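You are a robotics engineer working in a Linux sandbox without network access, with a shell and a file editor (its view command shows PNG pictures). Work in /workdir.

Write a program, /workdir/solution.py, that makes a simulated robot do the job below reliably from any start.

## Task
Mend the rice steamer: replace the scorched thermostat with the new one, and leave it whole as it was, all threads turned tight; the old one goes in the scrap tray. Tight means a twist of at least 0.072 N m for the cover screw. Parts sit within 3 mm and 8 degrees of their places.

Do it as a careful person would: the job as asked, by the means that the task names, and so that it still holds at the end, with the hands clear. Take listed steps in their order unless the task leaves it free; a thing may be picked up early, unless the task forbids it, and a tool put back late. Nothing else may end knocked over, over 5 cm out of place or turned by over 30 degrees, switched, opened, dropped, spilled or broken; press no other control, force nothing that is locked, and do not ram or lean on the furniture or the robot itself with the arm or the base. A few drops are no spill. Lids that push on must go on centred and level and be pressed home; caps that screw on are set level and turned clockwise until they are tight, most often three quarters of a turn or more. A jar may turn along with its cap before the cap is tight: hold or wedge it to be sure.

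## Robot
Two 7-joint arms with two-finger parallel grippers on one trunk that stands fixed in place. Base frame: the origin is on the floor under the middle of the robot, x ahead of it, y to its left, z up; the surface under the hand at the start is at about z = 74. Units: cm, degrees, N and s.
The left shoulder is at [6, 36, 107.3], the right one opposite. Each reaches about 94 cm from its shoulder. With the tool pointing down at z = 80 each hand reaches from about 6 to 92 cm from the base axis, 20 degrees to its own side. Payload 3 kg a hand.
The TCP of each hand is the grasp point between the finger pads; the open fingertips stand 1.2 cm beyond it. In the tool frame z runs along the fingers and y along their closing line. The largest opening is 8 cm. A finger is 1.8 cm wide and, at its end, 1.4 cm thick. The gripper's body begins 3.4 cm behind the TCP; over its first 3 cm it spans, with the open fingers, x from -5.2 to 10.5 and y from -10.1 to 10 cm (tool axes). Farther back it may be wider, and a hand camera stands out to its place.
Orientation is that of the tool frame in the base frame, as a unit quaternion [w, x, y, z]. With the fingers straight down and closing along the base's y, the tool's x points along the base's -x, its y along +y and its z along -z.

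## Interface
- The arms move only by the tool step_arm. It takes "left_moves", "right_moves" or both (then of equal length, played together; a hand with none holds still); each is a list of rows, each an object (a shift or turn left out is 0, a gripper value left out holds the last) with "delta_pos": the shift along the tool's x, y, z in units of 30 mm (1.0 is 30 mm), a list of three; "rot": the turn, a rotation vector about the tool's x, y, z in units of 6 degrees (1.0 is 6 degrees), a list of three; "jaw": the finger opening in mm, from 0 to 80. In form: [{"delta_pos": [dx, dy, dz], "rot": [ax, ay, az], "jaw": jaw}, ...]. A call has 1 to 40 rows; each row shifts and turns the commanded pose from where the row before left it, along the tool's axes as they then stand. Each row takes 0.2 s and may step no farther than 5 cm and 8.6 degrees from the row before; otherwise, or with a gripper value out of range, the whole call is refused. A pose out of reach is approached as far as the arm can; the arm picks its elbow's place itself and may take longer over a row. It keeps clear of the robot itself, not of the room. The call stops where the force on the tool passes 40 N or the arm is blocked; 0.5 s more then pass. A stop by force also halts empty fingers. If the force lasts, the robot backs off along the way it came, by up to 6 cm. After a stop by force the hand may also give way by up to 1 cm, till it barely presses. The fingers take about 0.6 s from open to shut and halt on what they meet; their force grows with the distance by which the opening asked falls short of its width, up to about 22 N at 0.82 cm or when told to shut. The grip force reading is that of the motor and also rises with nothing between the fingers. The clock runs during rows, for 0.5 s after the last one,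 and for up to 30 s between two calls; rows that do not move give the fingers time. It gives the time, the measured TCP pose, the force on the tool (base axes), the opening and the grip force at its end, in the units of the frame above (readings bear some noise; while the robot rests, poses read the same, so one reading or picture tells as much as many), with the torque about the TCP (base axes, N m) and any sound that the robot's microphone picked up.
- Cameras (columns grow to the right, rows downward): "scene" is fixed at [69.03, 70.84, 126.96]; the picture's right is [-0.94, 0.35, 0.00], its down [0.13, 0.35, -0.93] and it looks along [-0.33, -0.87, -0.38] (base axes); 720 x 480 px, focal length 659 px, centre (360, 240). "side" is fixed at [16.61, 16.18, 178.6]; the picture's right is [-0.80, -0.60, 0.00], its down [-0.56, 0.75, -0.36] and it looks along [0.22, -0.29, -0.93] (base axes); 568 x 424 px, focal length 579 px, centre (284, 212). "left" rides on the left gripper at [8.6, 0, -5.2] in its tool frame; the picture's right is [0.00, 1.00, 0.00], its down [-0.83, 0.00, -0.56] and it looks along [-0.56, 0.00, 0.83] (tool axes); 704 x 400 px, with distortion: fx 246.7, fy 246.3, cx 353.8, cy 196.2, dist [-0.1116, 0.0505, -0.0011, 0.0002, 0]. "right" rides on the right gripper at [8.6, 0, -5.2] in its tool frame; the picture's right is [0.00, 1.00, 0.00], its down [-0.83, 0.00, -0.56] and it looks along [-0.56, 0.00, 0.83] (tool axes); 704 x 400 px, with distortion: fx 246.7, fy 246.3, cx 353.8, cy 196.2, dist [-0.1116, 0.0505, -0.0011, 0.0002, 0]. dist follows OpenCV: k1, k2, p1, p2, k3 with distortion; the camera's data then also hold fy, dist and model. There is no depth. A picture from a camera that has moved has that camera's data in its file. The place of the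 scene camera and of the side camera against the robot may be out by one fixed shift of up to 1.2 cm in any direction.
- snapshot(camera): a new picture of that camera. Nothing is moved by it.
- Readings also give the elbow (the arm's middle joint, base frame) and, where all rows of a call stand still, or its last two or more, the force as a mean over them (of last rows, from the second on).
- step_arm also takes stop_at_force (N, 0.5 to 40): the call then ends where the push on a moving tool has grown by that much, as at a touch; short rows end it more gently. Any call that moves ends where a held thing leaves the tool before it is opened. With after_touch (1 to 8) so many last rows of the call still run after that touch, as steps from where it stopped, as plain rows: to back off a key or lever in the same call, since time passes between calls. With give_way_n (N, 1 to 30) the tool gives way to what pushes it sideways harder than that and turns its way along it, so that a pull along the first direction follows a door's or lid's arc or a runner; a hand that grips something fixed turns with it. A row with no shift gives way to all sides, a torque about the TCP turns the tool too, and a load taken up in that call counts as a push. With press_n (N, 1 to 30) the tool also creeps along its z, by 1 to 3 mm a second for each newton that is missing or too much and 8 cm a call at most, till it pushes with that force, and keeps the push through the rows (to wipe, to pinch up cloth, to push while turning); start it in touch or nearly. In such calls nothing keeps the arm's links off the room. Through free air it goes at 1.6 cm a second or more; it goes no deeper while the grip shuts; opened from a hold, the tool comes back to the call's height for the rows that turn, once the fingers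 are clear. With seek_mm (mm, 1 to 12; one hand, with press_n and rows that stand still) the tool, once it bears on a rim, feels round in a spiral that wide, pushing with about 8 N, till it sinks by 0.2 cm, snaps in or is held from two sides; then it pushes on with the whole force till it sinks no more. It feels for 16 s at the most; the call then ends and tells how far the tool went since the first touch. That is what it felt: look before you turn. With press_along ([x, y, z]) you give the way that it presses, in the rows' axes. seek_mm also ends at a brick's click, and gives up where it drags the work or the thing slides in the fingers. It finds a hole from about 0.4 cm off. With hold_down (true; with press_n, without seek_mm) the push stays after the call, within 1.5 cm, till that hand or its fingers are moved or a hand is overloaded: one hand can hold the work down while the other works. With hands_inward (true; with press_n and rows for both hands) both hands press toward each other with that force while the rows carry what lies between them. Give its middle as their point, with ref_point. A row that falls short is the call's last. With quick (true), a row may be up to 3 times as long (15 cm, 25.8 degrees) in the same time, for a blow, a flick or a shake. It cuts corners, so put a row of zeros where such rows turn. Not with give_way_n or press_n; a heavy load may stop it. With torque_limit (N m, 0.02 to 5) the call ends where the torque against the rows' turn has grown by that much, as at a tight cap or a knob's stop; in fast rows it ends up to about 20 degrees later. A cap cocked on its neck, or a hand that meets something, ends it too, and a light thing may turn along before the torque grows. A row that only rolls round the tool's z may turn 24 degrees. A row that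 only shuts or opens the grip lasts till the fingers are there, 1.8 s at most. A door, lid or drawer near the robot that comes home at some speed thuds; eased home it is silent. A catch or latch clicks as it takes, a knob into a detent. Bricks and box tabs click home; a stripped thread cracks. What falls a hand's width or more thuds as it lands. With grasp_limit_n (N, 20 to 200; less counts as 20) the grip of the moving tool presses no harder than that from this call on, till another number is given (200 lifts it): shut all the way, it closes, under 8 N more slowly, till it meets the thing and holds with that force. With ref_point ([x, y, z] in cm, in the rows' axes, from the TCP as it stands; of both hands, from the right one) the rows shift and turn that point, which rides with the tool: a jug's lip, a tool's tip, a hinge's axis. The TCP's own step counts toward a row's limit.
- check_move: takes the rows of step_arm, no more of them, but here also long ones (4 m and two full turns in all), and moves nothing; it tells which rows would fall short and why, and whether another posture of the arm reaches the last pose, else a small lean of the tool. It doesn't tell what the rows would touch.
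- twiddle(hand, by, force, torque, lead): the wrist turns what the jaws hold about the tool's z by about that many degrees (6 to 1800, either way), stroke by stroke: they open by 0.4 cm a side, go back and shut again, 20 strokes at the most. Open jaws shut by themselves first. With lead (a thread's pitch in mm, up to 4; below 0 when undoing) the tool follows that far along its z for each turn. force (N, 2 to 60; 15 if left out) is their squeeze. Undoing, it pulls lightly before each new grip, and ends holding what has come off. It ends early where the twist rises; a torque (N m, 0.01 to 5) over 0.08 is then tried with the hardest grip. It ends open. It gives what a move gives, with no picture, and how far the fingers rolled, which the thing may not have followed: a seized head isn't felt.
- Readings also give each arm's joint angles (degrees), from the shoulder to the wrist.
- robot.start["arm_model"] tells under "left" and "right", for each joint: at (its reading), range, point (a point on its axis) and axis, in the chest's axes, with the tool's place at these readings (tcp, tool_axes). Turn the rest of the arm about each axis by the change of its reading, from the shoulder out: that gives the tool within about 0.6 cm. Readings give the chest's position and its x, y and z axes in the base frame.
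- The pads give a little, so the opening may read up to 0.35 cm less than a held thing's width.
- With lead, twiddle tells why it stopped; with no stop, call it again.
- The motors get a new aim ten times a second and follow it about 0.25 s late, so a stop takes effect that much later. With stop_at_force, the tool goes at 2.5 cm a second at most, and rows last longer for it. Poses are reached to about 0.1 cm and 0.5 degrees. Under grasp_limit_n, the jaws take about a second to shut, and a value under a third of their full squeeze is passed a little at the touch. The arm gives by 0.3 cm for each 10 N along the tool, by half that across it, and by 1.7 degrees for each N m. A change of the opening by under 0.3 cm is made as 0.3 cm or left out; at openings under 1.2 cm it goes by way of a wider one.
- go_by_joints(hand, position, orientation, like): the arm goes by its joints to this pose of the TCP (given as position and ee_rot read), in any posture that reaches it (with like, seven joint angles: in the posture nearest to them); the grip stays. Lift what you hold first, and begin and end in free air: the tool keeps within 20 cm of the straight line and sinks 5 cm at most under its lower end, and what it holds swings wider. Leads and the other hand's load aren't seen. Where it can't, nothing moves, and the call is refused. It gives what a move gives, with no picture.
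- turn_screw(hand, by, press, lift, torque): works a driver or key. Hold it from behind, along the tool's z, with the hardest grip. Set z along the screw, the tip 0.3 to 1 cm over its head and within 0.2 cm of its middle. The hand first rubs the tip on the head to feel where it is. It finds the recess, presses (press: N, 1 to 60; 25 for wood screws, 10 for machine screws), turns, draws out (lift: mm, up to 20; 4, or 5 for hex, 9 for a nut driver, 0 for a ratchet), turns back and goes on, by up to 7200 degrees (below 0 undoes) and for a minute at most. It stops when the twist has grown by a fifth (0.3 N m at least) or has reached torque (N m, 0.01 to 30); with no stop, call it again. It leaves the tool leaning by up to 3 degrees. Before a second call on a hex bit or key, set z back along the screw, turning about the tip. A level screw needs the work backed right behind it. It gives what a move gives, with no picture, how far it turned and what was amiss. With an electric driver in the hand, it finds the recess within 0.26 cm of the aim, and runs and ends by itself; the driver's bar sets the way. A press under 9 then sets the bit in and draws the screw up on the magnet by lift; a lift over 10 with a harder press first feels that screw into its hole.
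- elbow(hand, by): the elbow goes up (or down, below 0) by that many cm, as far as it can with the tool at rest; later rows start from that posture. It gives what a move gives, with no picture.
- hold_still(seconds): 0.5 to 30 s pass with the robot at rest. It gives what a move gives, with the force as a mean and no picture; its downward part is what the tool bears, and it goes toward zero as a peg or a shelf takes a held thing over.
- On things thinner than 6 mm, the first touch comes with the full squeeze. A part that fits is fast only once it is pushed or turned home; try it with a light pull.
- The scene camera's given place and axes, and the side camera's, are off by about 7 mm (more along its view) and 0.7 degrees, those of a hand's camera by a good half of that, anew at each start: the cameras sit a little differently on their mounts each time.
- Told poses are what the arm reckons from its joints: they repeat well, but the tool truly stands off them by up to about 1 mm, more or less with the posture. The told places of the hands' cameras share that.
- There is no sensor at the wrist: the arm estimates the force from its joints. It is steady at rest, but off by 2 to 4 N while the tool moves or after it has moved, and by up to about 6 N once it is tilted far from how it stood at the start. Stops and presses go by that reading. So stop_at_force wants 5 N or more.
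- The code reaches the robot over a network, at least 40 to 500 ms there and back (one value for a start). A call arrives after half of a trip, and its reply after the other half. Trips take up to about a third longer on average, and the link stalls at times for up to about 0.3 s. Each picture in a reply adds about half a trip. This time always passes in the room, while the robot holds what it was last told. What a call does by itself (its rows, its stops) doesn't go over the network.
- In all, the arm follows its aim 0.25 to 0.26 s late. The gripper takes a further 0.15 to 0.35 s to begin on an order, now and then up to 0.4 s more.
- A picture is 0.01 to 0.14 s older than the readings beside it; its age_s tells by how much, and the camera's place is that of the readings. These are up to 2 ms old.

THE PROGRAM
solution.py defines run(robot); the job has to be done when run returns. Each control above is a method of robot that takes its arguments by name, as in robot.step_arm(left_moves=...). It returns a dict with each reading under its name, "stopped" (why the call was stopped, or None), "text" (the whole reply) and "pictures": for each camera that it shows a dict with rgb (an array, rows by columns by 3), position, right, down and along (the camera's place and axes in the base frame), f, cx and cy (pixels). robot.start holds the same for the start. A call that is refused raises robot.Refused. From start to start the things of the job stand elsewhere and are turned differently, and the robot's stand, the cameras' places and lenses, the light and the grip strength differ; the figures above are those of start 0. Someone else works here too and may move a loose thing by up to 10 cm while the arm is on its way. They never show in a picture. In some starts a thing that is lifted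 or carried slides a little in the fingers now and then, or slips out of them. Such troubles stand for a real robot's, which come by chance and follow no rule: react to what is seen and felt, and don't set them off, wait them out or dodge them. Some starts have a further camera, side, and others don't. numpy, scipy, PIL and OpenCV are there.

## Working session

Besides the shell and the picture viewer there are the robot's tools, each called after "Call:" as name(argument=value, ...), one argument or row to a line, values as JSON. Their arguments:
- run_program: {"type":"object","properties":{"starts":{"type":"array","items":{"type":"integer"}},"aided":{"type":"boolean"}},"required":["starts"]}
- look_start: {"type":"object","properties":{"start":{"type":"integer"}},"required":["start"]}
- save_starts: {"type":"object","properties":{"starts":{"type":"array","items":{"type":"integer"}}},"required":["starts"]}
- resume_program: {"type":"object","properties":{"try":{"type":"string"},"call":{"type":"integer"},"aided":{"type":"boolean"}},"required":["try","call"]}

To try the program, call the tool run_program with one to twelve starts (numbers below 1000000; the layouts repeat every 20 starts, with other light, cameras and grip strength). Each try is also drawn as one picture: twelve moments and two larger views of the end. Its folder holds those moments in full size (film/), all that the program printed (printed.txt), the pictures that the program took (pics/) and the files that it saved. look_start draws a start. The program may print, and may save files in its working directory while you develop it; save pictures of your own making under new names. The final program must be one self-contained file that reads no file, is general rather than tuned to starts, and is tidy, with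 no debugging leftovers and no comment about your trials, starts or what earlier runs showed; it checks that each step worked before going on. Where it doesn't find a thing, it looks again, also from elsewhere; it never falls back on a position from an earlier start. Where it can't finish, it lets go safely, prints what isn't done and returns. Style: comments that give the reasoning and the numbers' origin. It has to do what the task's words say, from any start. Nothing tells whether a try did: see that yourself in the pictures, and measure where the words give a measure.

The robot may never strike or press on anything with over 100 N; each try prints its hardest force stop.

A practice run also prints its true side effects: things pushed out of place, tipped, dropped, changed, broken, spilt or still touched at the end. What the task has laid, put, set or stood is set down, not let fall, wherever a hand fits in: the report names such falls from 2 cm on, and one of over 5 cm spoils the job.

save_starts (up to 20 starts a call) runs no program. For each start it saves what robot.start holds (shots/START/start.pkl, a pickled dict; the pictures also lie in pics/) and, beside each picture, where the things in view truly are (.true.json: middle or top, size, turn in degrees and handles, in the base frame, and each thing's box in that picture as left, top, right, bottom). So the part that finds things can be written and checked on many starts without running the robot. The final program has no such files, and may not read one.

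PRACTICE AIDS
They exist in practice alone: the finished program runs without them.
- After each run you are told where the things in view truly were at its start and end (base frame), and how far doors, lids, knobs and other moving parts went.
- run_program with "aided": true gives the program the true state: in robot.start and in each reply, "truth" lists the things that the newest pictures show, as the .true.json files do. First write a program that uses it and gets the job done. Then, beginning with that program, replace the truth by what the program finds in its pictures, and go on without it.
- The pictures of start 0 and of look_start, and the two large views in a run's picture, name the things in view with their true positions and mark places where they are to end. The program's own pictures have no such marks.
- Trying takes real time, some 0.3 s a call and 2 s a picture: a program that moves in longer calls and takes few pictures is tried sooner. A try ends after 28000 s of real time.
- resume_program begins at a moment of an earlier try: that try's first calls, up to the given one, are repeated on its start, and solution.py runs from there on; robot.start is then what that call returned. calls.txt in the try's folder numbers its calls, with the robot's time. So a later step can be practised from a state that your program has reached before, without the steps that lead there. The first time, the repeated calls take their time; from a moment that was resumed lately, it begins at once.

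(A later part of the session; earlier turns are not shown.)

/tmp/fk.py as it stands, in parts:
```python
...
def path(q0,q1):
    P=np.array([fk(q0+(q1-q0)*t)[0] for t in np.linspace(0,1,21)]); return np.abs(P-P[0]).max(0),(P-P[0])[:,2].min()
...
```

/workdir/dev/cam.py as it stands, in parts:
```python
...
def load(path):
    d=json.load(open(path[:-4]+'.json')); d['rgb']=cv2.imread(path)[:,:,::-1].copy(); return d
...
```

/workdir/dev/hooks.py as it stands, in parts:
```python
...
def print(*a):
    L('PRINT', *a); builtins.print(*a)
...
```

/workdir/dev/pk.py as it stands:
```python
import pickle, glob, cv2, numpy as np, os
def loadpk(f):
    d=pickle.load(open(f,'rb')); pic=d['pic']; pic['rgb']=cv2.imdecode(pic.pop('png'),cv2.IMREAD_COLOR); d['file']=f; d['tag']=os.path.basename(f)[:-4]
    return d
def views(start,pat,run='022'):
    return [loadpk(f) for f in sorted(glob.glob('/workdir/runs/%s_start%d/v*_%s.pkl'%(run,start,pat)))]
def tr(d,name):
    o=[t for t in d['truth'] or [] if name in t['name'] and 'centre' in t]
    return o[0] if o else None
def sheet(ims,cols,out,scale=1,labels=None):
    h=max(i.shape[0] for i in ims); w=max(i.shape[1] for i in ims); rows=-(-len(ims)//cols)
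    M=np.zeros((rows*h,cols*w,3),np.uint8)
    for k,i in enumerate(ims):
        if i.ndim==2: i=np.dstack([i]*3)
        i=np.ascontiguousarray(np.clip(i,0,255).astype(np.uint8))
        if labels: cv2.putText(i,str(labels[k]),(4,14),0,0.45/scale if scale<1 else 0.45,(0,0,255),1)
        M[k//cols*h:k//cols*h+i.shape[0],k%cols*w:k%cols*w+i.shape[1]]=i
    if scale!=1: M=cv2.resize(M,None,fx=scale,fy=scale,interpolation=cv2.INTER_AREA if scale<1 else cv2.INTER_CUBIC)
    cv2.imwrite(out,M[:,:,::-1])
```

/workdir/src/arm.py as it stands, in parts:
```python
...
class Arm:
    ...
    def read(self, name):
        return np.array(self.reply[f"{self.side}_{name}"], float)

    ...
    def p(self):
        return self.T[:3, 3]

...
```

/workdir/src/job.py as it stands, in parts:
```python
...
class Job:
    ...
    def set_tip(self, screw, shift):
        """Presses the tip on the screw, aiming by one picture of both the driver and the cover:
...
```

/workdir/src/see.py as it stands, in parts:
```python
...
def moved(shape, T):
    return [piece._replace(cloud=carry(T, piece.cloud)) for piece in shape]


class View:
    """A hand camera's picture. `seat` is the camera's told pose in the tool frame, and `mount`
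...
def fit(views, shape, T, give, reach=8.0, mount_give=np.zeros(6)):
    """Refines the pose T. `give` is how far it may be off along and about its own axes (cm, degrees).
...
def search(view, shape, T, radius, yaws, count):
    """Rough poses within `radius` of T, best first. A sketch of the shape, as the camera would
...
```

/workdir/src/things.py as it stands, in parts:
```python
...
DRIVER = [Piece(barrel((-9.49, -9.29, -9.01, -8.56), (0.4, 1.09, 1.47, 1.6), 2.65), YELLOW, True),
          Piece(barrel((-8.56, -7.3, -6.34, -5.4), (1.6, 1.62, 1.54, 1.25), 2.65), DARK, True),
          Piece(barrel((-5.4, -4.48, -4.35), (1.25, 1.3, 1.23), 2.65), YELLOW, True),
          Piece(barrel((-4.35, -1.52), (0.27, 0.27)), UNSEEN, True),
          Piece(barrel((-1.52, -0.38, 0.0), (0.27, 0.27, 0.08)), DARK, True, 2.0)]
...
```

```bash
cd /workdir && sed -n 278,302p src/job.py; cat dev/e2.py; python3 dev/t_228.py | head -150
```

```text
        else:
            goal = self.free_spot(arm)
        self.set_down(arm, goal)

    def check_hold(self, arm, doubt):
        """Looks how the load sits in the fingers. Changes under `doubt` are the fit's own noise."""
        view, thing = arm.look(), arm.load
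        T, support = refit(view, moved(thing.shape, arm.hold), view.tool, SLIP)
        hold = inv(view.tool) @ T @ arm.hold
        if support < 0.45 or lean(hold[:3, 2]) > 5.0:
            self.set_aside(arm)
            raise Mishap(f"the {thing.name} has swung in the fingers")
        if np.abs(carry(hold, thing.cloud) - carry(arm.hold, thing.cloud)).max() > doubt:
            arm.hold = hold

    def seat_goal(self, thing, hold):
        return self.roomiest([T @ inv(hold) for T in spins(self.steamer.T @ thing.seat, thing.period)], thing)

    def feel_in(self, arm):
        """Lowers the load into its seat. On a pin or a rim it stands 0.7 cm high or more; it goes
        slowly, because each hard touch there would tilt it in the fingers."""
        seat = self.seat_goal(arm.load, arm.hold)
        arm.move(raised(seat, 2.5))
        for feeler in FEELERS:
            goal = seat @ feeler
import sys; sys.path.insert(0,'/workdir/dev')
from pk import *
for f in ('head','see','things','arm','job'): exec(open('/workdir/src/%s.py'%f).read())
np.set_printoptions(precision=2,suppress=True,linewidth=200)
def get(run,s,pat):
    D=[loadpk(f) for f in sorted(glob.glob('/workdir/runs/%s_start%d/%s.pkl'%(run,s,pat)))]
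    for d in D: d['v']=View(d['pic'],d['tool'],d['seat'],d['mount'],d['gap'])
    return D
def draw(v,thing,T,scale=2,crop=None,reach=2.5,mask=False,centre=None):
    im=cv2.resize(np.clip(v.rgb,0,255).astype(np.uint8),None,fx=scale,fy=scale,interpolation=cv2.INTER_CUBIC)
    if mask:
        m=cv2.resize(v.clear,None,fx=scale,fy=scale,interpolation=cv2.INTER_NEAREST); im[m==0]=im[m==0]*[1,0.6,1]
    P=np.zeros((0,2))
    if thing is not None:
        pts,n,uv,trust,w=v.edges(thing,T,reach); P=v.pixels(carry(T,pts)) if len(pts) else P
        for a,b,t in zip(P,uv,trust):
            ok=t>0.5 and np.linalg.norm(a-b)<1
            q=np.round((a+0.5)*scale-0.5).astype(int); cv2.circle(im,tuple(map(int,q)),1 if scale>2 else 0,(0,255,255) if ok else (255,0,255),-1)
    if crop:
        c=(v.pixels(centre) if centre is not None else v.pixels(T[:3,3]) if not len(P) else (P.min(0)+P.max(0))/2)*scale; w,h=crop
        im=cv2.getRectSubPix(im,(int(w*scale),int(h*scale)),(float(round(c[0])),float(round(c[1]))))
    return im
def top(v,c,half,cell,grid=1):
    g,im,ok=v.from_above(np.array(c,float),half,cell); im=np.clip(im,0,255).astype(np.uint8)[::-1].copy(); n=im.shape[0]
    if grid:
        for x in np.arange(-int(half/grid)*grid,half,grid):
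            for y in np.arange(-int(half/grid)*grid,half,grid):
                cv2.circle(im,(int(round((x+half)/cell)),n-1-int(round((y+half)/cell))),2 if abs(x)<1e-6 or abs(y)<1e-6 else 1,(0,255,255),-1)
    return im
import pickle
MOUNTS=pickle.load(open('/workdir/dev/mounts.pkl','rb'))
def old(s,pat,floor=75.2):
    D=views(s,pat,'022')
    for d in D:
        pic=d['pic']; tool=pose(d['p']-floor*UP,d['R']); lens=pose(pic['position']-floor*UP,np.column_stack([pic[k] for k in('right','down','along')]))
        d['tool']=tool; d['seat']=inv(tool)@lens; d['mount']=np.array(MOUNTS[s,d['side'][0]][0]); d['v']=View(pic,tool,d['seat'],d['mount'],d['gap'])
    return D
222 z 23.52 yaw  147 tip [-0.18  0.09  7.51] lean 1.2 q 0.76 0.86 rel [-0.15 15.17  1.11] cover 0.1
229 z 23.54 yaw  146 tip [-0.19  0.1   7.51] lean 1.3 q 0.77 0.85 rel [-0.13 15.1   1.13] cover 0.1
238 z 27.01 yaw    0 tip [-0.2   0.1   7.41] lean 1.4 q 0.89 0.96 rel [-2.82 21.72  4.7 ] cover -0.1
239 z 27.01 yaw    0 tip [-0.2   0.1   7.41] lean 1.4 q 0.88 0.96 rel [-2.82 21.71  4.7 ] cover -0.1
250 z 23.58 yaw  129 tip [-0.16  0.1   7.35] lean 1.5 q 0.85 0.84 rel [-0.37 -0.13  1.33] cover 0.6
255 z 23.04 yaw  129 tip [-0.17  0.12  7.37] lean 1.7 q 0.80 0.86 rel [ 0.2  -0.04  0.77] cover 0.6
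261 z 23.04 yaw  129 tip [-0.2   0.1   7.37] lean 1.5 q 0.75 0.88 rel [ 0.29 -0.18  0.77] cover 0.6
266 z 22.96 yaw  129 tip [-0.23  0.07  7.28] lean 2.2 q 0.81 0.89 rel [-0.01 -0.09  0.78] cover 0.6
271 z 23.01 yaw  129 tip [-0.21  0.1   7.38] lean 1.5 q 0.78 0.89 rel [ 0.24 -0.01  0.73] cover 0.5
276 z 22.97 yaw  129 tip [-0.23  0.1   7.38] lean 1.5 q 0.78 0.89 rel [ 0.05 -0.29  0.69] cover 0.7
284 z 23.03 yaw  129 tip [-0.12  0.04  7.34] lean 0.9 q 0.80 0.87 rel [-0.05  0.13  0.78] cover 0.7
289 z 23.07 yaw  128 tip [-0.1   0.09  7.35] lean 1.2 q 0.80 0.88 rel [0.1  0.02 0.83] cover 0.6
295 z 22.97 yaw  128 tip [-0.15  0.04  7.29] lean 1.5 q 0.81 0.88 rel [ 0.37 -0.01  0.78] cover 0.7
302 z 23.08 yaw  128 tip [-0.19  0.06  7.3 ] lean 1.7 q 0.79 0.85 rel [-0.26 -0.01  0.88] cover 0.7
310 z 23.16 yaw  129 tip [-0.03  0.07  7.34] lean 1.0 q 0.80 0.85 rel [-0.11 -0.03  0.93] cover 0.8
315 z 23.12 yaw  129 tip [-0.18  0.06  7.3 ] lean 1.5 q 0.82 0.87 rel [ 0.09 -0.01  0.93] cover 0.8
323 z 22.85 yaw  129 tip [-0.44  0.26  7.32] lean 3.6 q 0.79 0.89 rel [-0.11  0.01  0.63] cover 0.7
328 z 23.09 yaw  129 tip [-0.45  0.25  7.32] lean 3.6 q 0.79 0.87 rel [ 0.16 -0.08  0.87] cover 0.7
332 z 23.06 yaw  129 tip [-0.48  0.25  7.31] lean 3.8 q 0.79 0.88 rel [ 0.31 -0.04  0.84] cover 0.6
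337 z 22.85 yaw  129 tip [-0.64  0.22  7.3 ] lean 4.9 q 0.77 0.90 rel [-0.2   0.08  0.65] cover 0.6
343 z 22.96 yaw  129 tip [-0.47  0.22  7.28] lean 3.4 q 0.77 0.89 rel [0.19 0.07 0.78] cover 0.7
348 z 23.10 yaw  129 tip [-0.52  0.22  7.28] lean 3.7 q 0.79 0.89 rel [-0.02 -0.23  0.92] cover 0.7
353 z 22.86 yaw  128 tip [-0.64  0.22  7.19] lean 5.6 q 0.80 0.89 rel [-0.15  0.27  0.76] cover 0.7
358 z 23.05 yaw  128 tip [-0.51  0.2   7.28] lean 3.6 q 0.80 0.90 rel [ 0.18 -0.22  0.88] cover 0.7
366 z 23.18 yaw  129 tip [-0.02  0.07  7.26] lean 0.6 q 0.81 0.88 rel [ 0.19 -0.28  1.02] cover 0.8
370 z 23.18 yaw  129 tip [-0.03  0.08  7.28] lean 0.7 q 0.83 0.86 rel [ 0.2  -0.13  1.01] cover 0.7
377 z 22.81 yaw  129 tip [-0.44  0.2   7.26] lean 3.5 q 0.81 0.90 rel [-0.03  0.08  0.65] cover 0.7
383 z 23.10 yaw  129 tip [-0.46  0.23  7.26] lean 3.6 q 0.83 0.87 rel [ 0.21 -0.    0.93] cover 0.6
388 z 23.07 yaw  129 tip [-0.45  0.23  7.28] lean 3.4 q 0.77 0.86 rel [ 0.36 -0.15  0.89] cover 0.7
393 z 22.86 yaw  129 tip [-0.46  0.21  7.28] lean 3.2 q 0.81 0.90 rel [-0.07 -0.03  0.68] cover 0.7
398 z 23.01 yaw  129 tip [-0.46  0.22  7.25] lean 3.4 q 0.80 0.87 rel [0.23 0.09 0.86] cover 0.7
403 z 22.88 yaw  129 tip [-0.69  0.21  7.19] lean 5.2 q 0.80 0.89 rel [-0.07 -0.07  0.78] cover 0.8
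409 z 22.93 yaw  129 tip [-0.73  0.22  7.22] lean 5.2 q 0.78 0.89 rel [-0.07  0.17  0.82] cover 0.8
414 z 22.88 yaw  129 tip [-1.05  0.23  7.17] lean 7.8 q 0.72 0.88 rel [-0.07  0.05  0.81] cover 0.8
421 z 23.22 yaw  129 tip [0.05 0.08 7.19] lean 0.8 q 0.77 0.87 rel [ 0.27 -0.28  1.13] cover 0.8
426 z 23.05 yaw  129 tip [0.   0.08 7.2 ] lean 0.7 q 0.77 0.87 rel [ 0.3  -0.05  0.96] cover 0.7
434 z 22.70 yaw  129 tip [-0.48  0.36  7.21] lean 4.1 q 0.77 0.89 rel [-0.23  0.01  0.59] cover 0.7
439 z 23.20 yaw  129 tip [-0.6   0.33  7.2 ] lean 4.9 q 0.74 0.85 rel [0.14 0.01 1.1 ] cover 0.8
444 z 23.19 yaw  129 tip [-0.6   0.33  7.22] lean 4.8 q 0.75 0.86 rel [0.29 0.01 1.07] cover 0.7
450 z 22.82 yaw  129 tip [-0.58  0.34  7.23] lean 4.3 q 0.75 0.89 rel [-0.04 -0.01  0.69] cover 0.7
455 z 22.98 yaw  129 tip [-0.7   0.35  7.15] lean 5.4 q 0.76 0.87 rel [0.14 0.1  0.93] cover 0.9
460 z 23.02 yaw  129 tip [-0.68  0.33  7.11] lean 5.5 q 0.76 0.87 rel [ 0.11 -0.35  1.01] cover 0.9
464 z 22.84 yaw  129 tip [-0.84  0.33  7.06] lean 7.2 q 0.74 0.88 rel [-0.04  0.11  0.87] cover 0.8
469 z 23.16 yaw  129 tip [-0.7   0.34  7.16] lean 5.4 q 0.77 0.87 rel [ 0.2  -0.18  1.1 ] cover 0.8
477 z 23.35 yaw  129 tip [0.11 0.15 7.16] lean 1.6 q 0.77 0.86 rel [ 0.46 -0.52  1.29] cover 0.9
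482 z 23.12 yaw  129 tip [0.09 0.16 7.1 ] lean 1.3 q 0.80 0.86 rel [ 0.3  -0.1   1.12] cover 0.8
489 z 22.70 yaw  129 tip [-0.31  0.34  7.15] lean 3.3 q 0.73 0.90 rel [-0.05 -0.1   0.65] cover 0.8
494 z 22.99 yaw  128 tip [-0.53  0.44  7.09] lean 5.0 q 0.77 0.87 rel [0.23 0.14 0.99] cover 0.9
500 z 23.01 yaw  128 tip [-0.52  0.46  7.13] lean 4.9 q 0.73 0.86 rel [ 0.33 -0.21  0.98] cover 0.8
505 z 23.07 yaw  128 tip [-0.63  0.46  7.15] lean 5.6 q 0.79 0.87 rel [-0.38 -0.12  1.02] cover 0.8
510 z 23.03 yaw  128 tip [-0.89  0.46  7.05] lean 7.7 q 0.76 0.85 rel [0.14 0.34 1.07] cover 0.8
515 z 22.76 yaw  128 tip [-1.17  0.28  7.03] lean 8.8 q 0.70 0.88 rel [-0.24 -0.06  0.82] cover 0.9
519 z 27.07 yaw   -0 tip [-1.25  0.33  7.04] lean 9.6 q 0.82 0.95 rel [-1.77 22.12  5.12] cover 0.1
561 hand over
575 z 27.16 yaw   -0 tip [-0.12  0.13  7.43] lean 1.4 q 0.87 0.97 rel [-2.81 21.9   4.83] cover 0.1
576 z 27.16 yaw   -0 tip [-0.2   0.1   7.41] lean 1.4 q 0.86 0.97 rel [-2.73 21.87  4.85] cover 0.1
587 z 23.69 yaw  128 tip [-0.07  0.11  7.4 ] lean 1.2 q 0.80 0.85 rel [-0.26 -0.3   1.39] cover 0.8
592 z 22.97 yaw  128 tip [-0.3   0.2   7.35] lean 2.3 q 0.81 0.89 rel [-0.02 -0.06  0.73] cover 0.9
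597 z 23.03 yaw  128 tip [-0.66  0.3   7.3 ] lean 5.1 q 0.76 0.89 rel [0.14 0.25 0.82] cover 0.9
602 z 22.98 yaw  128 tip [-0.55  0.28  7.32] lean 4.2 q 0.76 0.88 rel [-0.2  -0.06  0.76] cover 0.9
607 z 23.11 yaw  128 tip [-0.72  0.34  7.31] lean 5.9 q 0.78 0.87 rel [0.09 0.46 0.9 ] cover 0.9
612 z 23.05 yaw  128 tip [-0.83  0.23  7.31] lean 5.9 q 0.76 0.88 rel [-0.13 -0.03  0.84] cover 1.0
617 z 23.08 yaw  128 tip [-0.8   0.27  7.27] lean 6.3 q 0.74 0.88 rel [-0.07  0.33  0.92] cover 0.9
623 z 23.01 yaw  128 tip [-1.03  0.24  7.29] lean 7.4 q 0.75 0.88 rel [0.02 0.01 0.82] cover 1.0
630 z 23.27 yaw  128 tip [-0.01  0.14  7.31] lean 1.1 q 0.77 0.87 rel [ 0.1  -0.14  1.07] cover 0.9
635 z 23.22 yaw  128 tip [-0.05  0.13  7.31] lean 1.1 q 0.80 0.85 rel [ 0.07 -0.06  1.01] cover 1.0
640 z 22.80 yaw  128 tip [0.11 0.11 7.3 ] lean 1.4 q 0.78 0.89 rel [ 0.51 -0.2   0.6 ] cover 1.0
645 z 22.64 yaw  128 tip [0.45 0.05 7.27] lean 3.3 q 0.81 0.89 rel [ 0.21 -0.43  0.48] cover 1.1
652 z 22.84 yaw  127 tip [0.32 0.31 7.22] lean 3.3 q 0.78 0.88 rel [ 0.37 -0.15  0.71] cover 3.5
657 z 22.95 yaw  128 tip [0.51 0.26 7.23] lean 4.4 q 0.79 0.87 rel [ 0.27 -0.26  0.82] cover 3.5
664 z 22.85 yaw  127 tip [-0.12  0.53  7.23] lean 4.0 q 0.76 0.88 rel [-0.04 -0.59  0.71] cover 3.7
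671 z 22.82 yaw  127 tip [0.11 0.53 7.18] lean 4.2 q 0.80 0.87 rel [ 0.09 -0.35  0.73] cover 3.8
679 z 22.85 yaw  128 tip [0.14 0.53 7.21] lean 4.4 q 0.80 0.86 rel [-0.09 -0.49  0.74] cover 3.9
686 z 22.80 yaw  127 tip [0.2  0.53 7.14] lean 4.2 q 0.81 0.88 rel [-0.01 -0.5   0.76] cover 3.9
690 z 26.97 yaw    0 tip [0.18 0.54 7.2 ] lean 4.6 q 0.90 0.93 rel [-2.03 22.63  4.87] cover 3.2
691 z 26.97 yaw    0 tip [0.2  0.55 7.2 ] lean 4.7 q 0.90 0.93 rel [-2.04 22.64  4.87] cover 3.2
701 z 23.45 yaw  127 tip [0.19 0.5  7.15] lean 4.2 q 0.84 0.87 rel [-0.13 -1.08  1.39] cover 4.0
709 z 22.71 yaw  127 tip [0.93 0.45 7.07] lean 7.9 q 0.80 0.88 rel [ 0.53 -1.48  0.73] cover 4.1
715 z 22.59 yaw  127 tip [ 0.86 -0.14  7.14] lean 6.3 q 0.81 0.90 rel [ 0.96 -1.12  0.55] cover 4.3
722 z 22.70 yaw  127 tip [ 0.93 -0.13  7.14] lean 7.0 q 0.81 0.91 rel [ 0.97 -1.08  0.66] cover 4.3
729 z 22.61 yaw  128 tip [ 1.03 -0.11  7.13] lean 7.7 q 0.82 0.91 rel [ 0.98 -1.16  0.59] cover 4.2
737 z 22.69 yaw  127 tip [ 1.1  -0.11  7.11] lean 8.2 q 0.81 0.90 rel [ 1.01 -1.24  0.69] cover 4.3
744 z 22.68 yaw  127 tip [ 1.16 -0.1   7.09] lean 8.7 q 0.84 0.91 rel [ 1.06 -1.23  0.69] cover 4.3
751 z 22.55 yaw  127 tip [ 1.28 -0.06  7.07] lean 9.6 q 0.85 0.90 rel [ 1.1  -1.33  0.58] cover 4.3
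759 z 22.64 yaw  128 tip [ 1.39 -0.03  7.05] lean 10.5 q 0.81 0.90 rel [ 1.17 -1.5   0.69] cover 4.3
766 z 22.60 yaw  128 tip [ 1.51 -0.01  7.01] lean 11.2 q 0.81 0.90 rel [ 1.21 -1.63  0.7 ] cover 4.2
770 z 27.16 yaw    0 tip [ 1.52 -0.01  7.04] lean 11.6 q 0.88 0.94 rel [-3.25 22.27  5.23] cover 3.5
810 hand over
824 z 27.19 yaw    0 tip [-0.04  0.08  7.44] lean 0.9 q 0.88 0.94 rel [-1.61 22.28  4.85] cover 3.5
825 z 27.19 yaw    0 tip [0.02 0.1  7.46] lean 2.0 q 0.87 0.94 rel [-1.67 22.3   4.83] cover 3.5
836 z 23.65 yaw  128 tip [-0.02  0.07  7.38] lean 0.6 q 0.84 0.84 rel [-0.02 -0.19  1.37] cover 4.1
841 z 23.15 yaw  128 tip [-0.16  0.13  7.41] lean 1.1 q 0.81 0.87 rel [ 0.01 -0.05  0.84] cover 4.1
846 z 23.22 yaw  128 tip [-0.43  0.2   7.4 ] lean 2.7 q 0.82 0.86 rel [0.17 0.13 0.93] cover 4.1
851 z 23.26 yaw  128 tip [-0.4   0.18  7.4 ] lean 2.7 q 0.83 0.85 rel [-0.21  0.15  0.96] cover 4.2
856 z 23.23 yaw  127 tip [-0.5   0.22  7.35] lean 3.8 q 0.85 0.86 rel [0.09 0.36 0.98] cover 4.2
861 z 23.02 yaw  127 tip [-0.51  0.16  7.36] lean 3.1 q 0.80 0.87 rel [-0.07 -0.16  0.76] cover 4.2
866 z 23.16 yaw  128 tip [-0.52  0.19  7.38] lean 3.6 q 0.79 0.87 rel [-0.07  0.28  0.88] cover 4.3
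871 z 23.03 yaw  128 tip [-0.66  0.21  7.31] lean 4.5 q 0.80 0.86 rel [ 0.02 -0.02  0.82] cover 4.3
878 z 23.45 yaw  128 tip [-0.05  0.1   7.35] lean 0.9 q 0.82 0.86 rel [ 0.16 -0.21  1.2 ] cover 4.4
883 z 23.46 yaw  128 tip [0.14 0.1  7.35] lean 2.4 q 0.84 0.86 rel [ 0.29 -0.15  1.2 ] cover 4.2
889 z 23.33 yaw  128 tip [-0.11  0.1   7.39] lean 1.0 q 0.82 0.86 rel [ 0.23 -0.01  1.05] cover 4.3
894 z 23.18 yaw  128 tip [0.01 0.1  7.37] lean 1.7 q 0.79 0.87 rel [ 0.   -0.19  0.91] cover 4.3
899 z 23.28 yaw  128 tip [-0.34  0.19  7.33] lean 2.5 q 0.81 0.86 rel [0.16 0.33 1.04] cover 4.2
904 z 23.26 yaw  128 tip [-0.49  0.15  7.32] lean 3.5 q 0.79 0.87 rel [-0.16 -0.12  1.04] cover 4.3
909 z 23.12 yaw  128 tip [-0.33  0.15  7.35] lean 2.2 q 0.80 0.87 rel [-0.04  0.17  0.87] cover 4.4
914 z 23.18 yaw  128 tip [-0.56  0.2   7.32] lean 3.5 q 0.81 0.88 rel [ 0.08 -0.02  0.96] cover 4.4
921 z 23.37 yaw  128 tip [-0.04  0.14  7.34] lean 1.7 q 0.84 0.86 rel [ 0.13 -0.27  1.12] cover 4.3
926 z 23.41 yaw  128 tip [-0.04  0.13  7.35] lean 1.7 q 0.86 0.86 rel [ 0.1  -0.07  1.16] cover 4.4
931 z 23.44 yaw  128 tip [-0.14  0.1   7.33] lean 0.9 q 0.83 0.86 rel [ 0.27 -0.    1.2 ] cover 4.4
936 z 23.25 yaw  128 tip [-0.2   0.09  7.25] lean 1.5 q 0.80 0.87 rel [-0.13 -0.    1.09] cover 4.3
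941 z 23.26 yaw  128 tip [-0.46  0.2   7.29] lean 3.2 q 0.79 0.85 rel [0.07 0.21 1.07] cover 4.4
947 z 23.32 yaw  128 tip [-0.43  0.15  7.27] lean 2.7 q 0.81 0.88 rel [-0.03 -0.25  1.15] cover 4.5
952 z 23.12 yaw  128 tip [-0.45  0.18  7.29] lean 2.9 q 0.80 0.87 rel [-0.05  0.18  0.94] cover 4.5
957 z 23.16 yaw  128 tip [-0.69  0.23  7.29] lean 4.7 q 0.79 0.87 rel [ 0.03 -0.    0.96] cover 4.5
964 z 23.68 yaw -152 tip [-0.03  0.06  7.29] lean 1.1 q 0.88 0.75 rel [0.2  0.1  1.49] cover 3.9
971 z 23.63 yaw  138 tip [-0.14 -0.02  7.24] lean 0.5 q 0.67 0.85 rel [-0.02  0.08  1.49] cover 4.3
978 z 23.64 yaw  141 tip [-0.3  -0.01  7.26] lean 1.0 q 0.67 0.85 rel [-0.03  0.04  1.48] cover 4.3
```

```bash
cd /workdir && cat runs/060_start228/printed.txt; ls -d runs/05[0-9]_* runs/061* | cut -d_ -f1 | uniq -c; for r in 050 053 056 057 058 059 061; do ls runs/${r}_start*/v*set_tip.pkl 2>/dev/null | wc -l; done; python3 dev/t_enter.py 05{0,1,2,3,4,5,6,7,8,9} 061
```

```text
Trying again: the screwdriver or the cover has shifted.
Trying again: the screwdriver sits askew in the fingers.
Trying again: the screwdriver or the cover has shifted.
Trying again: the screwdriver or the cover has shifted.
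Trying again: the screwdriver sits askew in the fingers.
Stopped: the screwdriver or the cover has shifted. Not done: undo the second screw; lay the screwdriver down; take off the cover; take out the lever; take out the spring; put the old thermostat in the tray; seat the new thermostat; put back the spring; put back the lever; put back the cover; tighten the first screw; tighten the second screw; put back the screwdriver.
      1 runs/050
      1 runs/051
      1 runs/052
      1 runs/053
      1 runs/054
     12 runs/055
     12 runs/056
      1 runs/057
      1 runs/058
     12 runs/059
      8 runs/061
0
0
409
0
0
479
304
169 screw jobs; misses hist [(0, 103), (1, 11), (2, 16), (3, 12), (4, 4), (5, 7), (6, 3), (7, 2), (8, 7), (10, 1), (11, 1), (13, 1), (19, 1)]
055_start186 undo- strokes 9 misses 8 +0.00,0.00 +0.00,0.00 +0.00,0.00 +0.00,0.00 +-0.20,0.00 +-0.20,0.00 +-0.15,0.00 +-0.20,0.00 +-0.20,0.00
055_start187 undo- strokes 3 misses 11 +0.10,0.17 +0.10,0.17 +-0.10,0.17
055_start188 tigh7 strokes 9 misses 19 +-0.10,0.17 +-0.05,0.09 +-0.05,0.09 +-0.05,0.09 +-0.05,0.09 +-0.05,0.09 +-0.05,0.09
055_start191 undo- strokes 9 misses 10 +0.00,0.00 +0.10,0.17 +0.05,0.09 +0.05,0.09 +-0.20,0.00 +-0.07,0.04 +-0.20,0.00 +-0.14,0.02 +0.10,0.17
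055_start192 undo- strokes 9 misses 8 +0.00,0.00 +0.00,0.00 +0.00,0.00 +0.10,0.17 +-0.10,0.17 +-0.02,0.13 +-0.02,0.13 +-0.02,0.13 +-0.02,0.13
055_start192 tigh7 strokes 8 misses 6 +0.20,0.00 +0.10,0.00 +0.10,0.00 +0.20,0.00 +0.15,0.00 +0.20,0.00 +0.18,0.00 +0.10,0.17
056_start198 undo- strokes 9 misses 8 +0.00,0.00 +0.10,0.17 +-0.10,0.17 +-0.02,0.13 +-0.02,0.13 +-0.02,0.13 +-0.02,0.13 +-0.02,0.13 +-0.02,0.13
056_start200 undo7 strokes 9 misses 8 +0.20,0.00 +0.10,0.00 +0.10,-0.17 +0.10,-0.09 +0.10,-0.09 +0.20,0.00 +0.15,-0.04 +0.15,-0.04 +0.15,-0.04
056_start204 undo- strokes 9 misses 7 +0.00,0.00 +-0.20,0.00 +-0.10,0.00 +-0.10,0.00 +-0.10,0.17 +-0.10,0.09 +-0.10,0.09 +-0.10,0.09 +-0.10,0.09
056_start206 undo7 strokes 9 misses 8 +0.00,0.00 +0.00,0.00 +0.00,0.00 +0.10,0.17 +0.05,0.09 +-0.10,0.17 +-0.02,0.13 +-0.02,0.13 +-0.02,0.13
056_start206 undo- strokes 9 misses 8 +0.10,0.17 +-0.10,0.17 +-0.02,0.13 +-0.02,0.13 +-0.02,0.13 +-0.02,0.13 +-0.02,0.13 +-0.02,0.13 +-0.02,0.13
059_start212 undo- strokes 9 misses 7 +-0.20,0.00 +-0.10,0.00 +-0.10,0.00 +-0.10,0.00 +-0.10,0.00 +-0.10,0.00 +-0.10,0.17 +-0.10,0.09 +-0.10,0.09
059_start213 undo- strokes 9 misses 13 +-0.20,0.00 +-0.20,0.00 +-0.20,0.00 +-0.20,0.00 +-0.10,0.17 +-0.14,0.09 +-0.14,0.09 +-0.14,0.09 +-0.14,0.09
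061_start228 undo- strokes 9 misses 8 +-0.20,0.00 +-0.20,0.00 +-0.15,0.00 +-0.15,0.00 +-0.15,0.00 +-0.20,0.00 +-0.18,0.00 +-0.20,0.00 +-0.19,0.00
061_start233 undo- strokes 9 misses 6 +0.00,0.00 +0.20,0.00 +0.10,0.00 +0.10,0.00 +0.10,0.17 +0.10,0.09 +0.10,0.09 +-0.20,0.00 +-0.05,0.04
061_start238 tigh7 strokes 8 misses 6 +0.10,0.17 +0.10,0.17 +0.08,0.13 +0.08,0.13 +0.08,0.13 +0.08,0.13 +0.08,0.13 +0.08,0.13
first-enter levels [ 0  0  0  0  1 63 12  2  0  4  6  0]
enter-level diffs {np.float64(-0.5): np.int64(0), np.float64(-0.45): np.int64(0), np.float64(-0.4): np.int64(1), np.float64(-0.35): np.int64(0), np.float64(-0.3): np.int64(0), np.float64(-0.25): np.int64(2), np.float64(-0.2): np.int64(1), np.float64(-0.15): np.int64(0), np.float64(-0.1): np.int64(6), np.float64(-0.05): np.int64(350), np.float64(-0.0): np.int64(491), np.float64(0.05): np.int64(100), np.float64(0.1): np.int64(353), np.float64(0.15): np.int64(132), np.float64(0.2): np.int64(39), np.float64(0.25): np.int64(103), np.float64(0.3): np.int64(127), np.float64(0.35): np.int64(2), np.float64(0.4): np.int64(0), np.float64(0.45): np.int64(0)}
low enters [('055_start186', 'tigh7', 0.07, 0.05), ('055_start186', 'tigh7', -0.12, -0.12), ('055_start186', 'tigh-', -0.01, -0.02), ('055_start192', 'tigh7', -0.06, -0.05), ('055_start192', 'tigh-', 0.05, 0.05), ('056_start204', 'tigh7', 0.08, 0.06), ('056_start204', 'tigh7', -0.01, -0.02), ('059_start216', 'tigh-', 0.04, 0.05), ('059_start218', 'tigh7', 0.08, 0.06), ('059_start219', 'tigh7', 0.03, 0.02), ('059_start219', 'tigh-', 0.0, 0.0), ('061_start235', 'tigh7', 0.07, 0.06)]
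end depth tighten [ 2  0  6  7 17 32  8  0  0  0  0  0  0]
first depth undo [ 0  0  0  0  0  2 17 47 19  3  0  0  0]
```

```bash
cd /workdir && cat > dev/t_ring.py <<'E'
import numpy as np
from numpy.linalg import norm
rng=np.random.default_rng(0)
a=np.arange(6)*np.pi/3; RING=np.column_stack([np.cos(a),np.sin(a)])
def cur(hit):
    s=np.zeros(2)
    for k in range(9):
        for t in (s,*(0.2*RING)[[0,3,1,4,2,5]]):
            if hit(t): s=(s+t)/2; break
        else: hit(None)
        hit(0)
def centred(r,g,order=(0,2,4,1,3,5),sort=True,shrink=1.0):
    def f(hit):
        s=np.zeros(2)
        for k in range(9):
            ring=list((r*RING)[list(order)])
            if sort: ring=sorted(ring,key=lambda d:-d@s)
            for t in (s,*(shrink*s+d for d in ring)):
                if hit(t): s=s+g*(t-s); break
            else: hit(None)
            hit(0)
    return f
g=np.arange(-0.4,0.41,0.05); SP=np.array([(x,y) for x in g for y in g if np.hypot(x,y)<0.41])
D=norm(SP[:,None]-SP,axis=2); CH=np.clip(0.5+(0.2-D)/0.15,0.02,0.98)
def bayes(hit):
    o=np.exp(-norm(SP,axis=1)/0.08)
    for k in range(9):
        for _ in range(7):
            i=np.argmax(CH@o)
            if hit(SP[i]): o=o*CH[i]; break
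            o=o*(1-CH[i])
        else: hit(None)
        hit(0)
def sim(f,sig,noise,N=1500):
    out=[]
    for n in range(N):
        b=rng.normal(0,sig,2); st=dict(m=0,off=0,all=0,b=b,e=rng.normal(0,noise,2))
        def hit(t):
            if t is None: st['all']+=1; return
            if np.ndim(t)==0: st['e']=rng.normal(0,noise,2); st['b']=st['b']+rng.normal(0,0.012,2); return
            d=norm(t-st['b']-st['e']-rng.normal(0,0.02,2))
            st['m']+=d>0.2; st['off']+=d>0.43; return d<0.2
        f(hit); out.append((st['m'],st['off'],st['all']))
    o=np.array(out); return 'none %.2f mean %.2f >=6 %.3f >=15 %.3f  off %.3f off>=3 %.3f all %.3f'%((o[:,0]==0).mean(),o[:,0].mean(),(o[:,0]>=6).mean(),(o[:,0]>=15).mean(),(o[:,1]>0).mean(),(o[:,1]>=3).mean(),(o[:,2]>0).mean())
for sig,noise in ((0.1,0.035),(0.13,0.035)):
    print(sig,noise)
    for name,f in [('cur',cur),('c .2 .5',centred(.2,.5)),('c .2 .5 nosort',centred(.2,.5,sort=False)),('c .2 .7',centred(.2,.7)),('c .2 1',centred(.2,1)),('c .17 .7',centred(.17,.7)),('c .15 1',centred(.15,1)),('c .2 .7 nosort',centred(.2,.7,sort=False)),('c .2 .7 sh.5',centred(.2,.7,shrink=.5)),('c .2 .6 sh.7',centred(.2,.6,shrink=.7)),('bayes',bayes)]:
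        print('  %-16s'%name,sim(f,sig,noise))
E
python3 dev/t_ring.py
```

```text
0.1 0.035
  cur              none 0.57 mean 1.85 >=6 0.093 >=15 0.015  off 0.123 off>=3 0.032 all 0.013
  c .2 .5          none 0.54 mean 1.45 >=6 0.051 >=15 0.003  off 0.082 off>=3 0.007 all 0.005
  c .2 .5 nosort   none 0.53 mean 1.56 >=6 0.059 >=15 0.003  off 0.084 off>=3 0.009 all 0.003
  c .2 .7          none 0.55 mean 1.36 >=6 0.043 >=15 0.001  off 0.085 off>=3 0.005 all 0.004
  c .2 1           none 0.57 mean 1.43 >=6 0.076 >=15 0.001  off 0.089 off>=3 0.003 all 0.001
  c .17 .7         none 0.57 mean 1.22 >=6 0.043 >=15 0.000  off 0.033 off>=3 0.000 all 0.001
  c .15 1          none 0.54 mean 1.43 >=6 0.056 >=15 0.002  off 0.025 off>=3 0.003 all 0.004
  c .2 .7 nosort   none 0.56 mean 1.25 >=6 0.033 >=15 0.001  off 0.069 off>=3 0.002 all 0.001
  c .2 .7 sh.5     none 0.56 mean 1.22 >=6 0.028 >=15 0.000  off 0.079 off>=3 0.002 all 0.001
  c .2 .6 sh.7     none 0.57 mean 1.31 >=6 0.041 >=15 0.002  off 0.077 off>=3 0.004 all 0.003
  bayes            none 0.55 mean 2.12 >=6 0.151 >=15 0.008  off 0.049 off>=3 0.006 all 0.091
0.13 0.035
  cur              none 0.39 mean 4.40 >=6 0.215 >=15 0.065  off 0.237 off>=3 0.106 all 0.057
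  c .2 .5          none 0.40 mean 2.40 >=6 0.092 >=15 0.009  off 0.147 off>=3 0.022 all 0.014
  c .2 .5 nosort   none 0.37 mean 3.15 >=6 0.178 >=15 0.019  off 0.208 off>=3 0.047 all 0.024
  c .2 .7          none 0.37 mean 2.45 >=6 0.107 >=15 0.011  off 0.181 off>=3 0.027 all 0.019
  c .2 1           none 0.40 mean 2.80 >=6 0.146 >=15 0.022  off 0.187 off>=3 0.029 all 0.021
  c .17 .7         none 0.39 mean 2.75 >=6 0.112 >=15 0.020  off 0.123 off>=3 0.032 all 0.035
  c .15 1          none 0.43 mean 2.98 >=6 0.137 >=15 0.023  off 0.092 off>=3 0.033 all 0.044
  c .2 .7 nosort   none 0.40 mean 2.61 >=6 0.109 >=15 0.017  off 0.154 off>=3 0.035 all 0.023
  c .2 .7 sh.5     none 0.39 mean 2.59 >=6 0.105 >=15 0.020  off 0.177 off>=3 0.031 all 0.027
  c .2 .6 sh.7     none 0.40 mean 2.54 >=6 0.101 >=15 0.015  off 0.169 off>=3 0.031 all 0.025
  bayes            none 0.36 mean 3.41 >=6 0.254 >=15 0.018  off 0.135 off>=3 0.035 all 0.143
```

```bash
cd /workdir && cat > dev/t_fits.py <<'E'
exec(open('/workdir/dev/e2.py').read())
import re,os
from multiprocessing import Pool
def job(dirn):
    jobs=[];cur=None
    for l in open(dirn+'/log.txt'):
        if 'gauge_driver' in l and 'LOOK' in l: cur=[]; jobs.append(cur); prev=None
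        elif 'LOOK' in l and 'set_tip' in l: tag=l.split()[2]
        elif 'AIM' in l: sh=np.array(re.search(r'shift \[([^]]*)\]',l).group(1).split(),float)
        elif 'ENTER' in l:
            a,b=map(float,re.search(r'was (\S+) now (\S+)',l).groups())
            f=dirn+'/'+tag+'.pkl'
            if not os.path.exists(f): continue
            d=loadpk(f); v=View(d['pic'],d['tool'],d['seat'],d['mount'],d['gap']); h=d['hold']; it=inv(v.tool)
            tips={}
            T,q,_=fit([v],DRIVER,v.tool@h,(0,0.1,0.1,0,1,1),5.0); tips['old']=(it@T,q)
            tips['none']=(h,1)
            for name,give in dict(A=(0.3,0.1,0.15,1,5,0),B=(0.1,0.1,0,1,3,0),C=(0.05,0.05,0.05,1,3,0),D=(0.1,0.1,0.1,1,3,0)).items():
                T,q,_=fit([v],moved(DRIVER,h),v.tool,give); tips[name]=(it@T@h,q)
            R=d['things']['cover'][:3,:3].T@v.tool[:3,:3]
            cur.append(dict(sh=sh[:2],a=a,b=b,R=R,tips=tips,f=f))
    return [j for j in jobs if j]
if __name__=='__main__':
    dirs=[d for r in ('056','059','061') for d in sorted(glob.glob('/workdir/runs/%s_start*'%r)) if glob.glob(d+'/v*set_tip.pkl')]
    with Pool(2) as p: J=sum(p.map(job,dirs,1),[])
    pickle.dump(J,open('/tmp/fits.pkl','wb')); print(len(J),sum(map(len,J)))
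E
export OMP_NUM_THREADS=1 OPENBLAS_NUM_THREADS=1; time python3 dev/t_fits.py
```

```text
124 1192
real	1m25.663s
user	2m39.328s
sys	0m1.345s
```

```bash
cd /workdir && cat > dev/t_fits2.py <<'E'
import pickle,numpy as np
from numpy.linalg import norm
from scipy.special import ndtr
np.set_printoptions(precision=3,suppress=True,linewidth=200)
J=pickle.load(open('/tmp/fits.pkl','rb'))
g=np.arange(-0.45,0.46,0.025); B=np.array([(x,y) for x in g for y in g])
for name in J[0][0]['tips']:
    best=[]
    for sig in (0.06,0.08,0.1,0.12):
      for noise in (0.02,0.035,0.05,0.07):
        for mx,my in ((0,0),):
          prior=np.exp(-norm(B-(mx,my),axis=1)**2/2/sig**2); prior/=prior.sum(); ll=0
          for j in J:
            p=prior.copy()
            for t in j:
                d=(t['R']@((t['tips'][name][0][:3,3]-t['tips']['old'][0][:3,3])*[1,1,0]))[:2]
                c=np.clip(ndtr((0.2-norm(t['sh']+d-B,axis=1))/noise),0.003,0.997)
                p*=c if t['b']<t['a']+0.2 else 1-c
            ll+=np.log(p.sum())
          best.append((round(ll,1),sig,noise))
    D=np.array([t['tips'][name][0][:3,3]-t['tips']['old'][0][:3,3] for j in J for t in j]); q=np.array([t['tips'][name][1] for j in J for t in j])
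    ln=np.array([np.degrees(np.arccos(abs(t['tips'][name][0][2,0]))) for j in J for t in j])
    print(name,sorted(best)[::-1][:2],'d mean',D.mean(0),'sd',D.std(0),'q',np.percentile(q,[0,1,50]),'lean',np.percentile(ln,[50,90,99,100]))
E
python3 dev/t_fits2.py
```

```text
old [(np.float64(-327.7), 0.08, 0.05), (np.float64(-328.1), 0.1, 0.05)] d mean [0. 0. 0.] sd [0. 0. 0.] q [0.613 0.658 0.789] lean [1.033 1.887 2.662 3.039]
none [(np.float64(-354.4), 0.08, 0.05), (np.float64(-358.9), 0.06, 0.07)] d mean [ 0.012  0.028 -0.001] sd [0.064 0.045 0.002] q [1. 1. 1.] lean [1.138 2.096 2.784 2.88 ]
A [(np.float64(-347.0), 0.08, 0.05), (np.float64(-348.8), 0.08, 0.07)] d mean [-0.005 -0.004 -0.   ] sd [0.036 0.013 0.056] q [0.638 0.704 0.815] lean [1.111 2.003 3.022 4.42 ]
B [(np.float64(-344.1), 0.08, 0.05), (np.float64(-345.7), 0.08, 0.07)] d mean [-0.003 -0.003 -0.001] sd [0.028 0.01  0.002] q [0.614 0.658 0.79 ] lean [1.016 1.859 2.81  3.547]
C [(np.float64(-343.7), 0.08, 0.05), (np.float64(-345.9), 0.08, 0.07)] d mean [-0.003 -0.004 -0.002] sd [0.031 0.011 0.035] q [0.658 0.693 0.812] lean [1.071 1.916 2.774 3.77 ]
D [(np.float64(-346.2), 0.08, 0.05), (np.float64(-348.0), 0.08, 0.07)] d mean [-0.005 -0.004 -0.001] sd [0.034 0.012 0.05 ] q [0.642 0.699 0.816] lean [1.094 1.971 2.86  4.317]
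```

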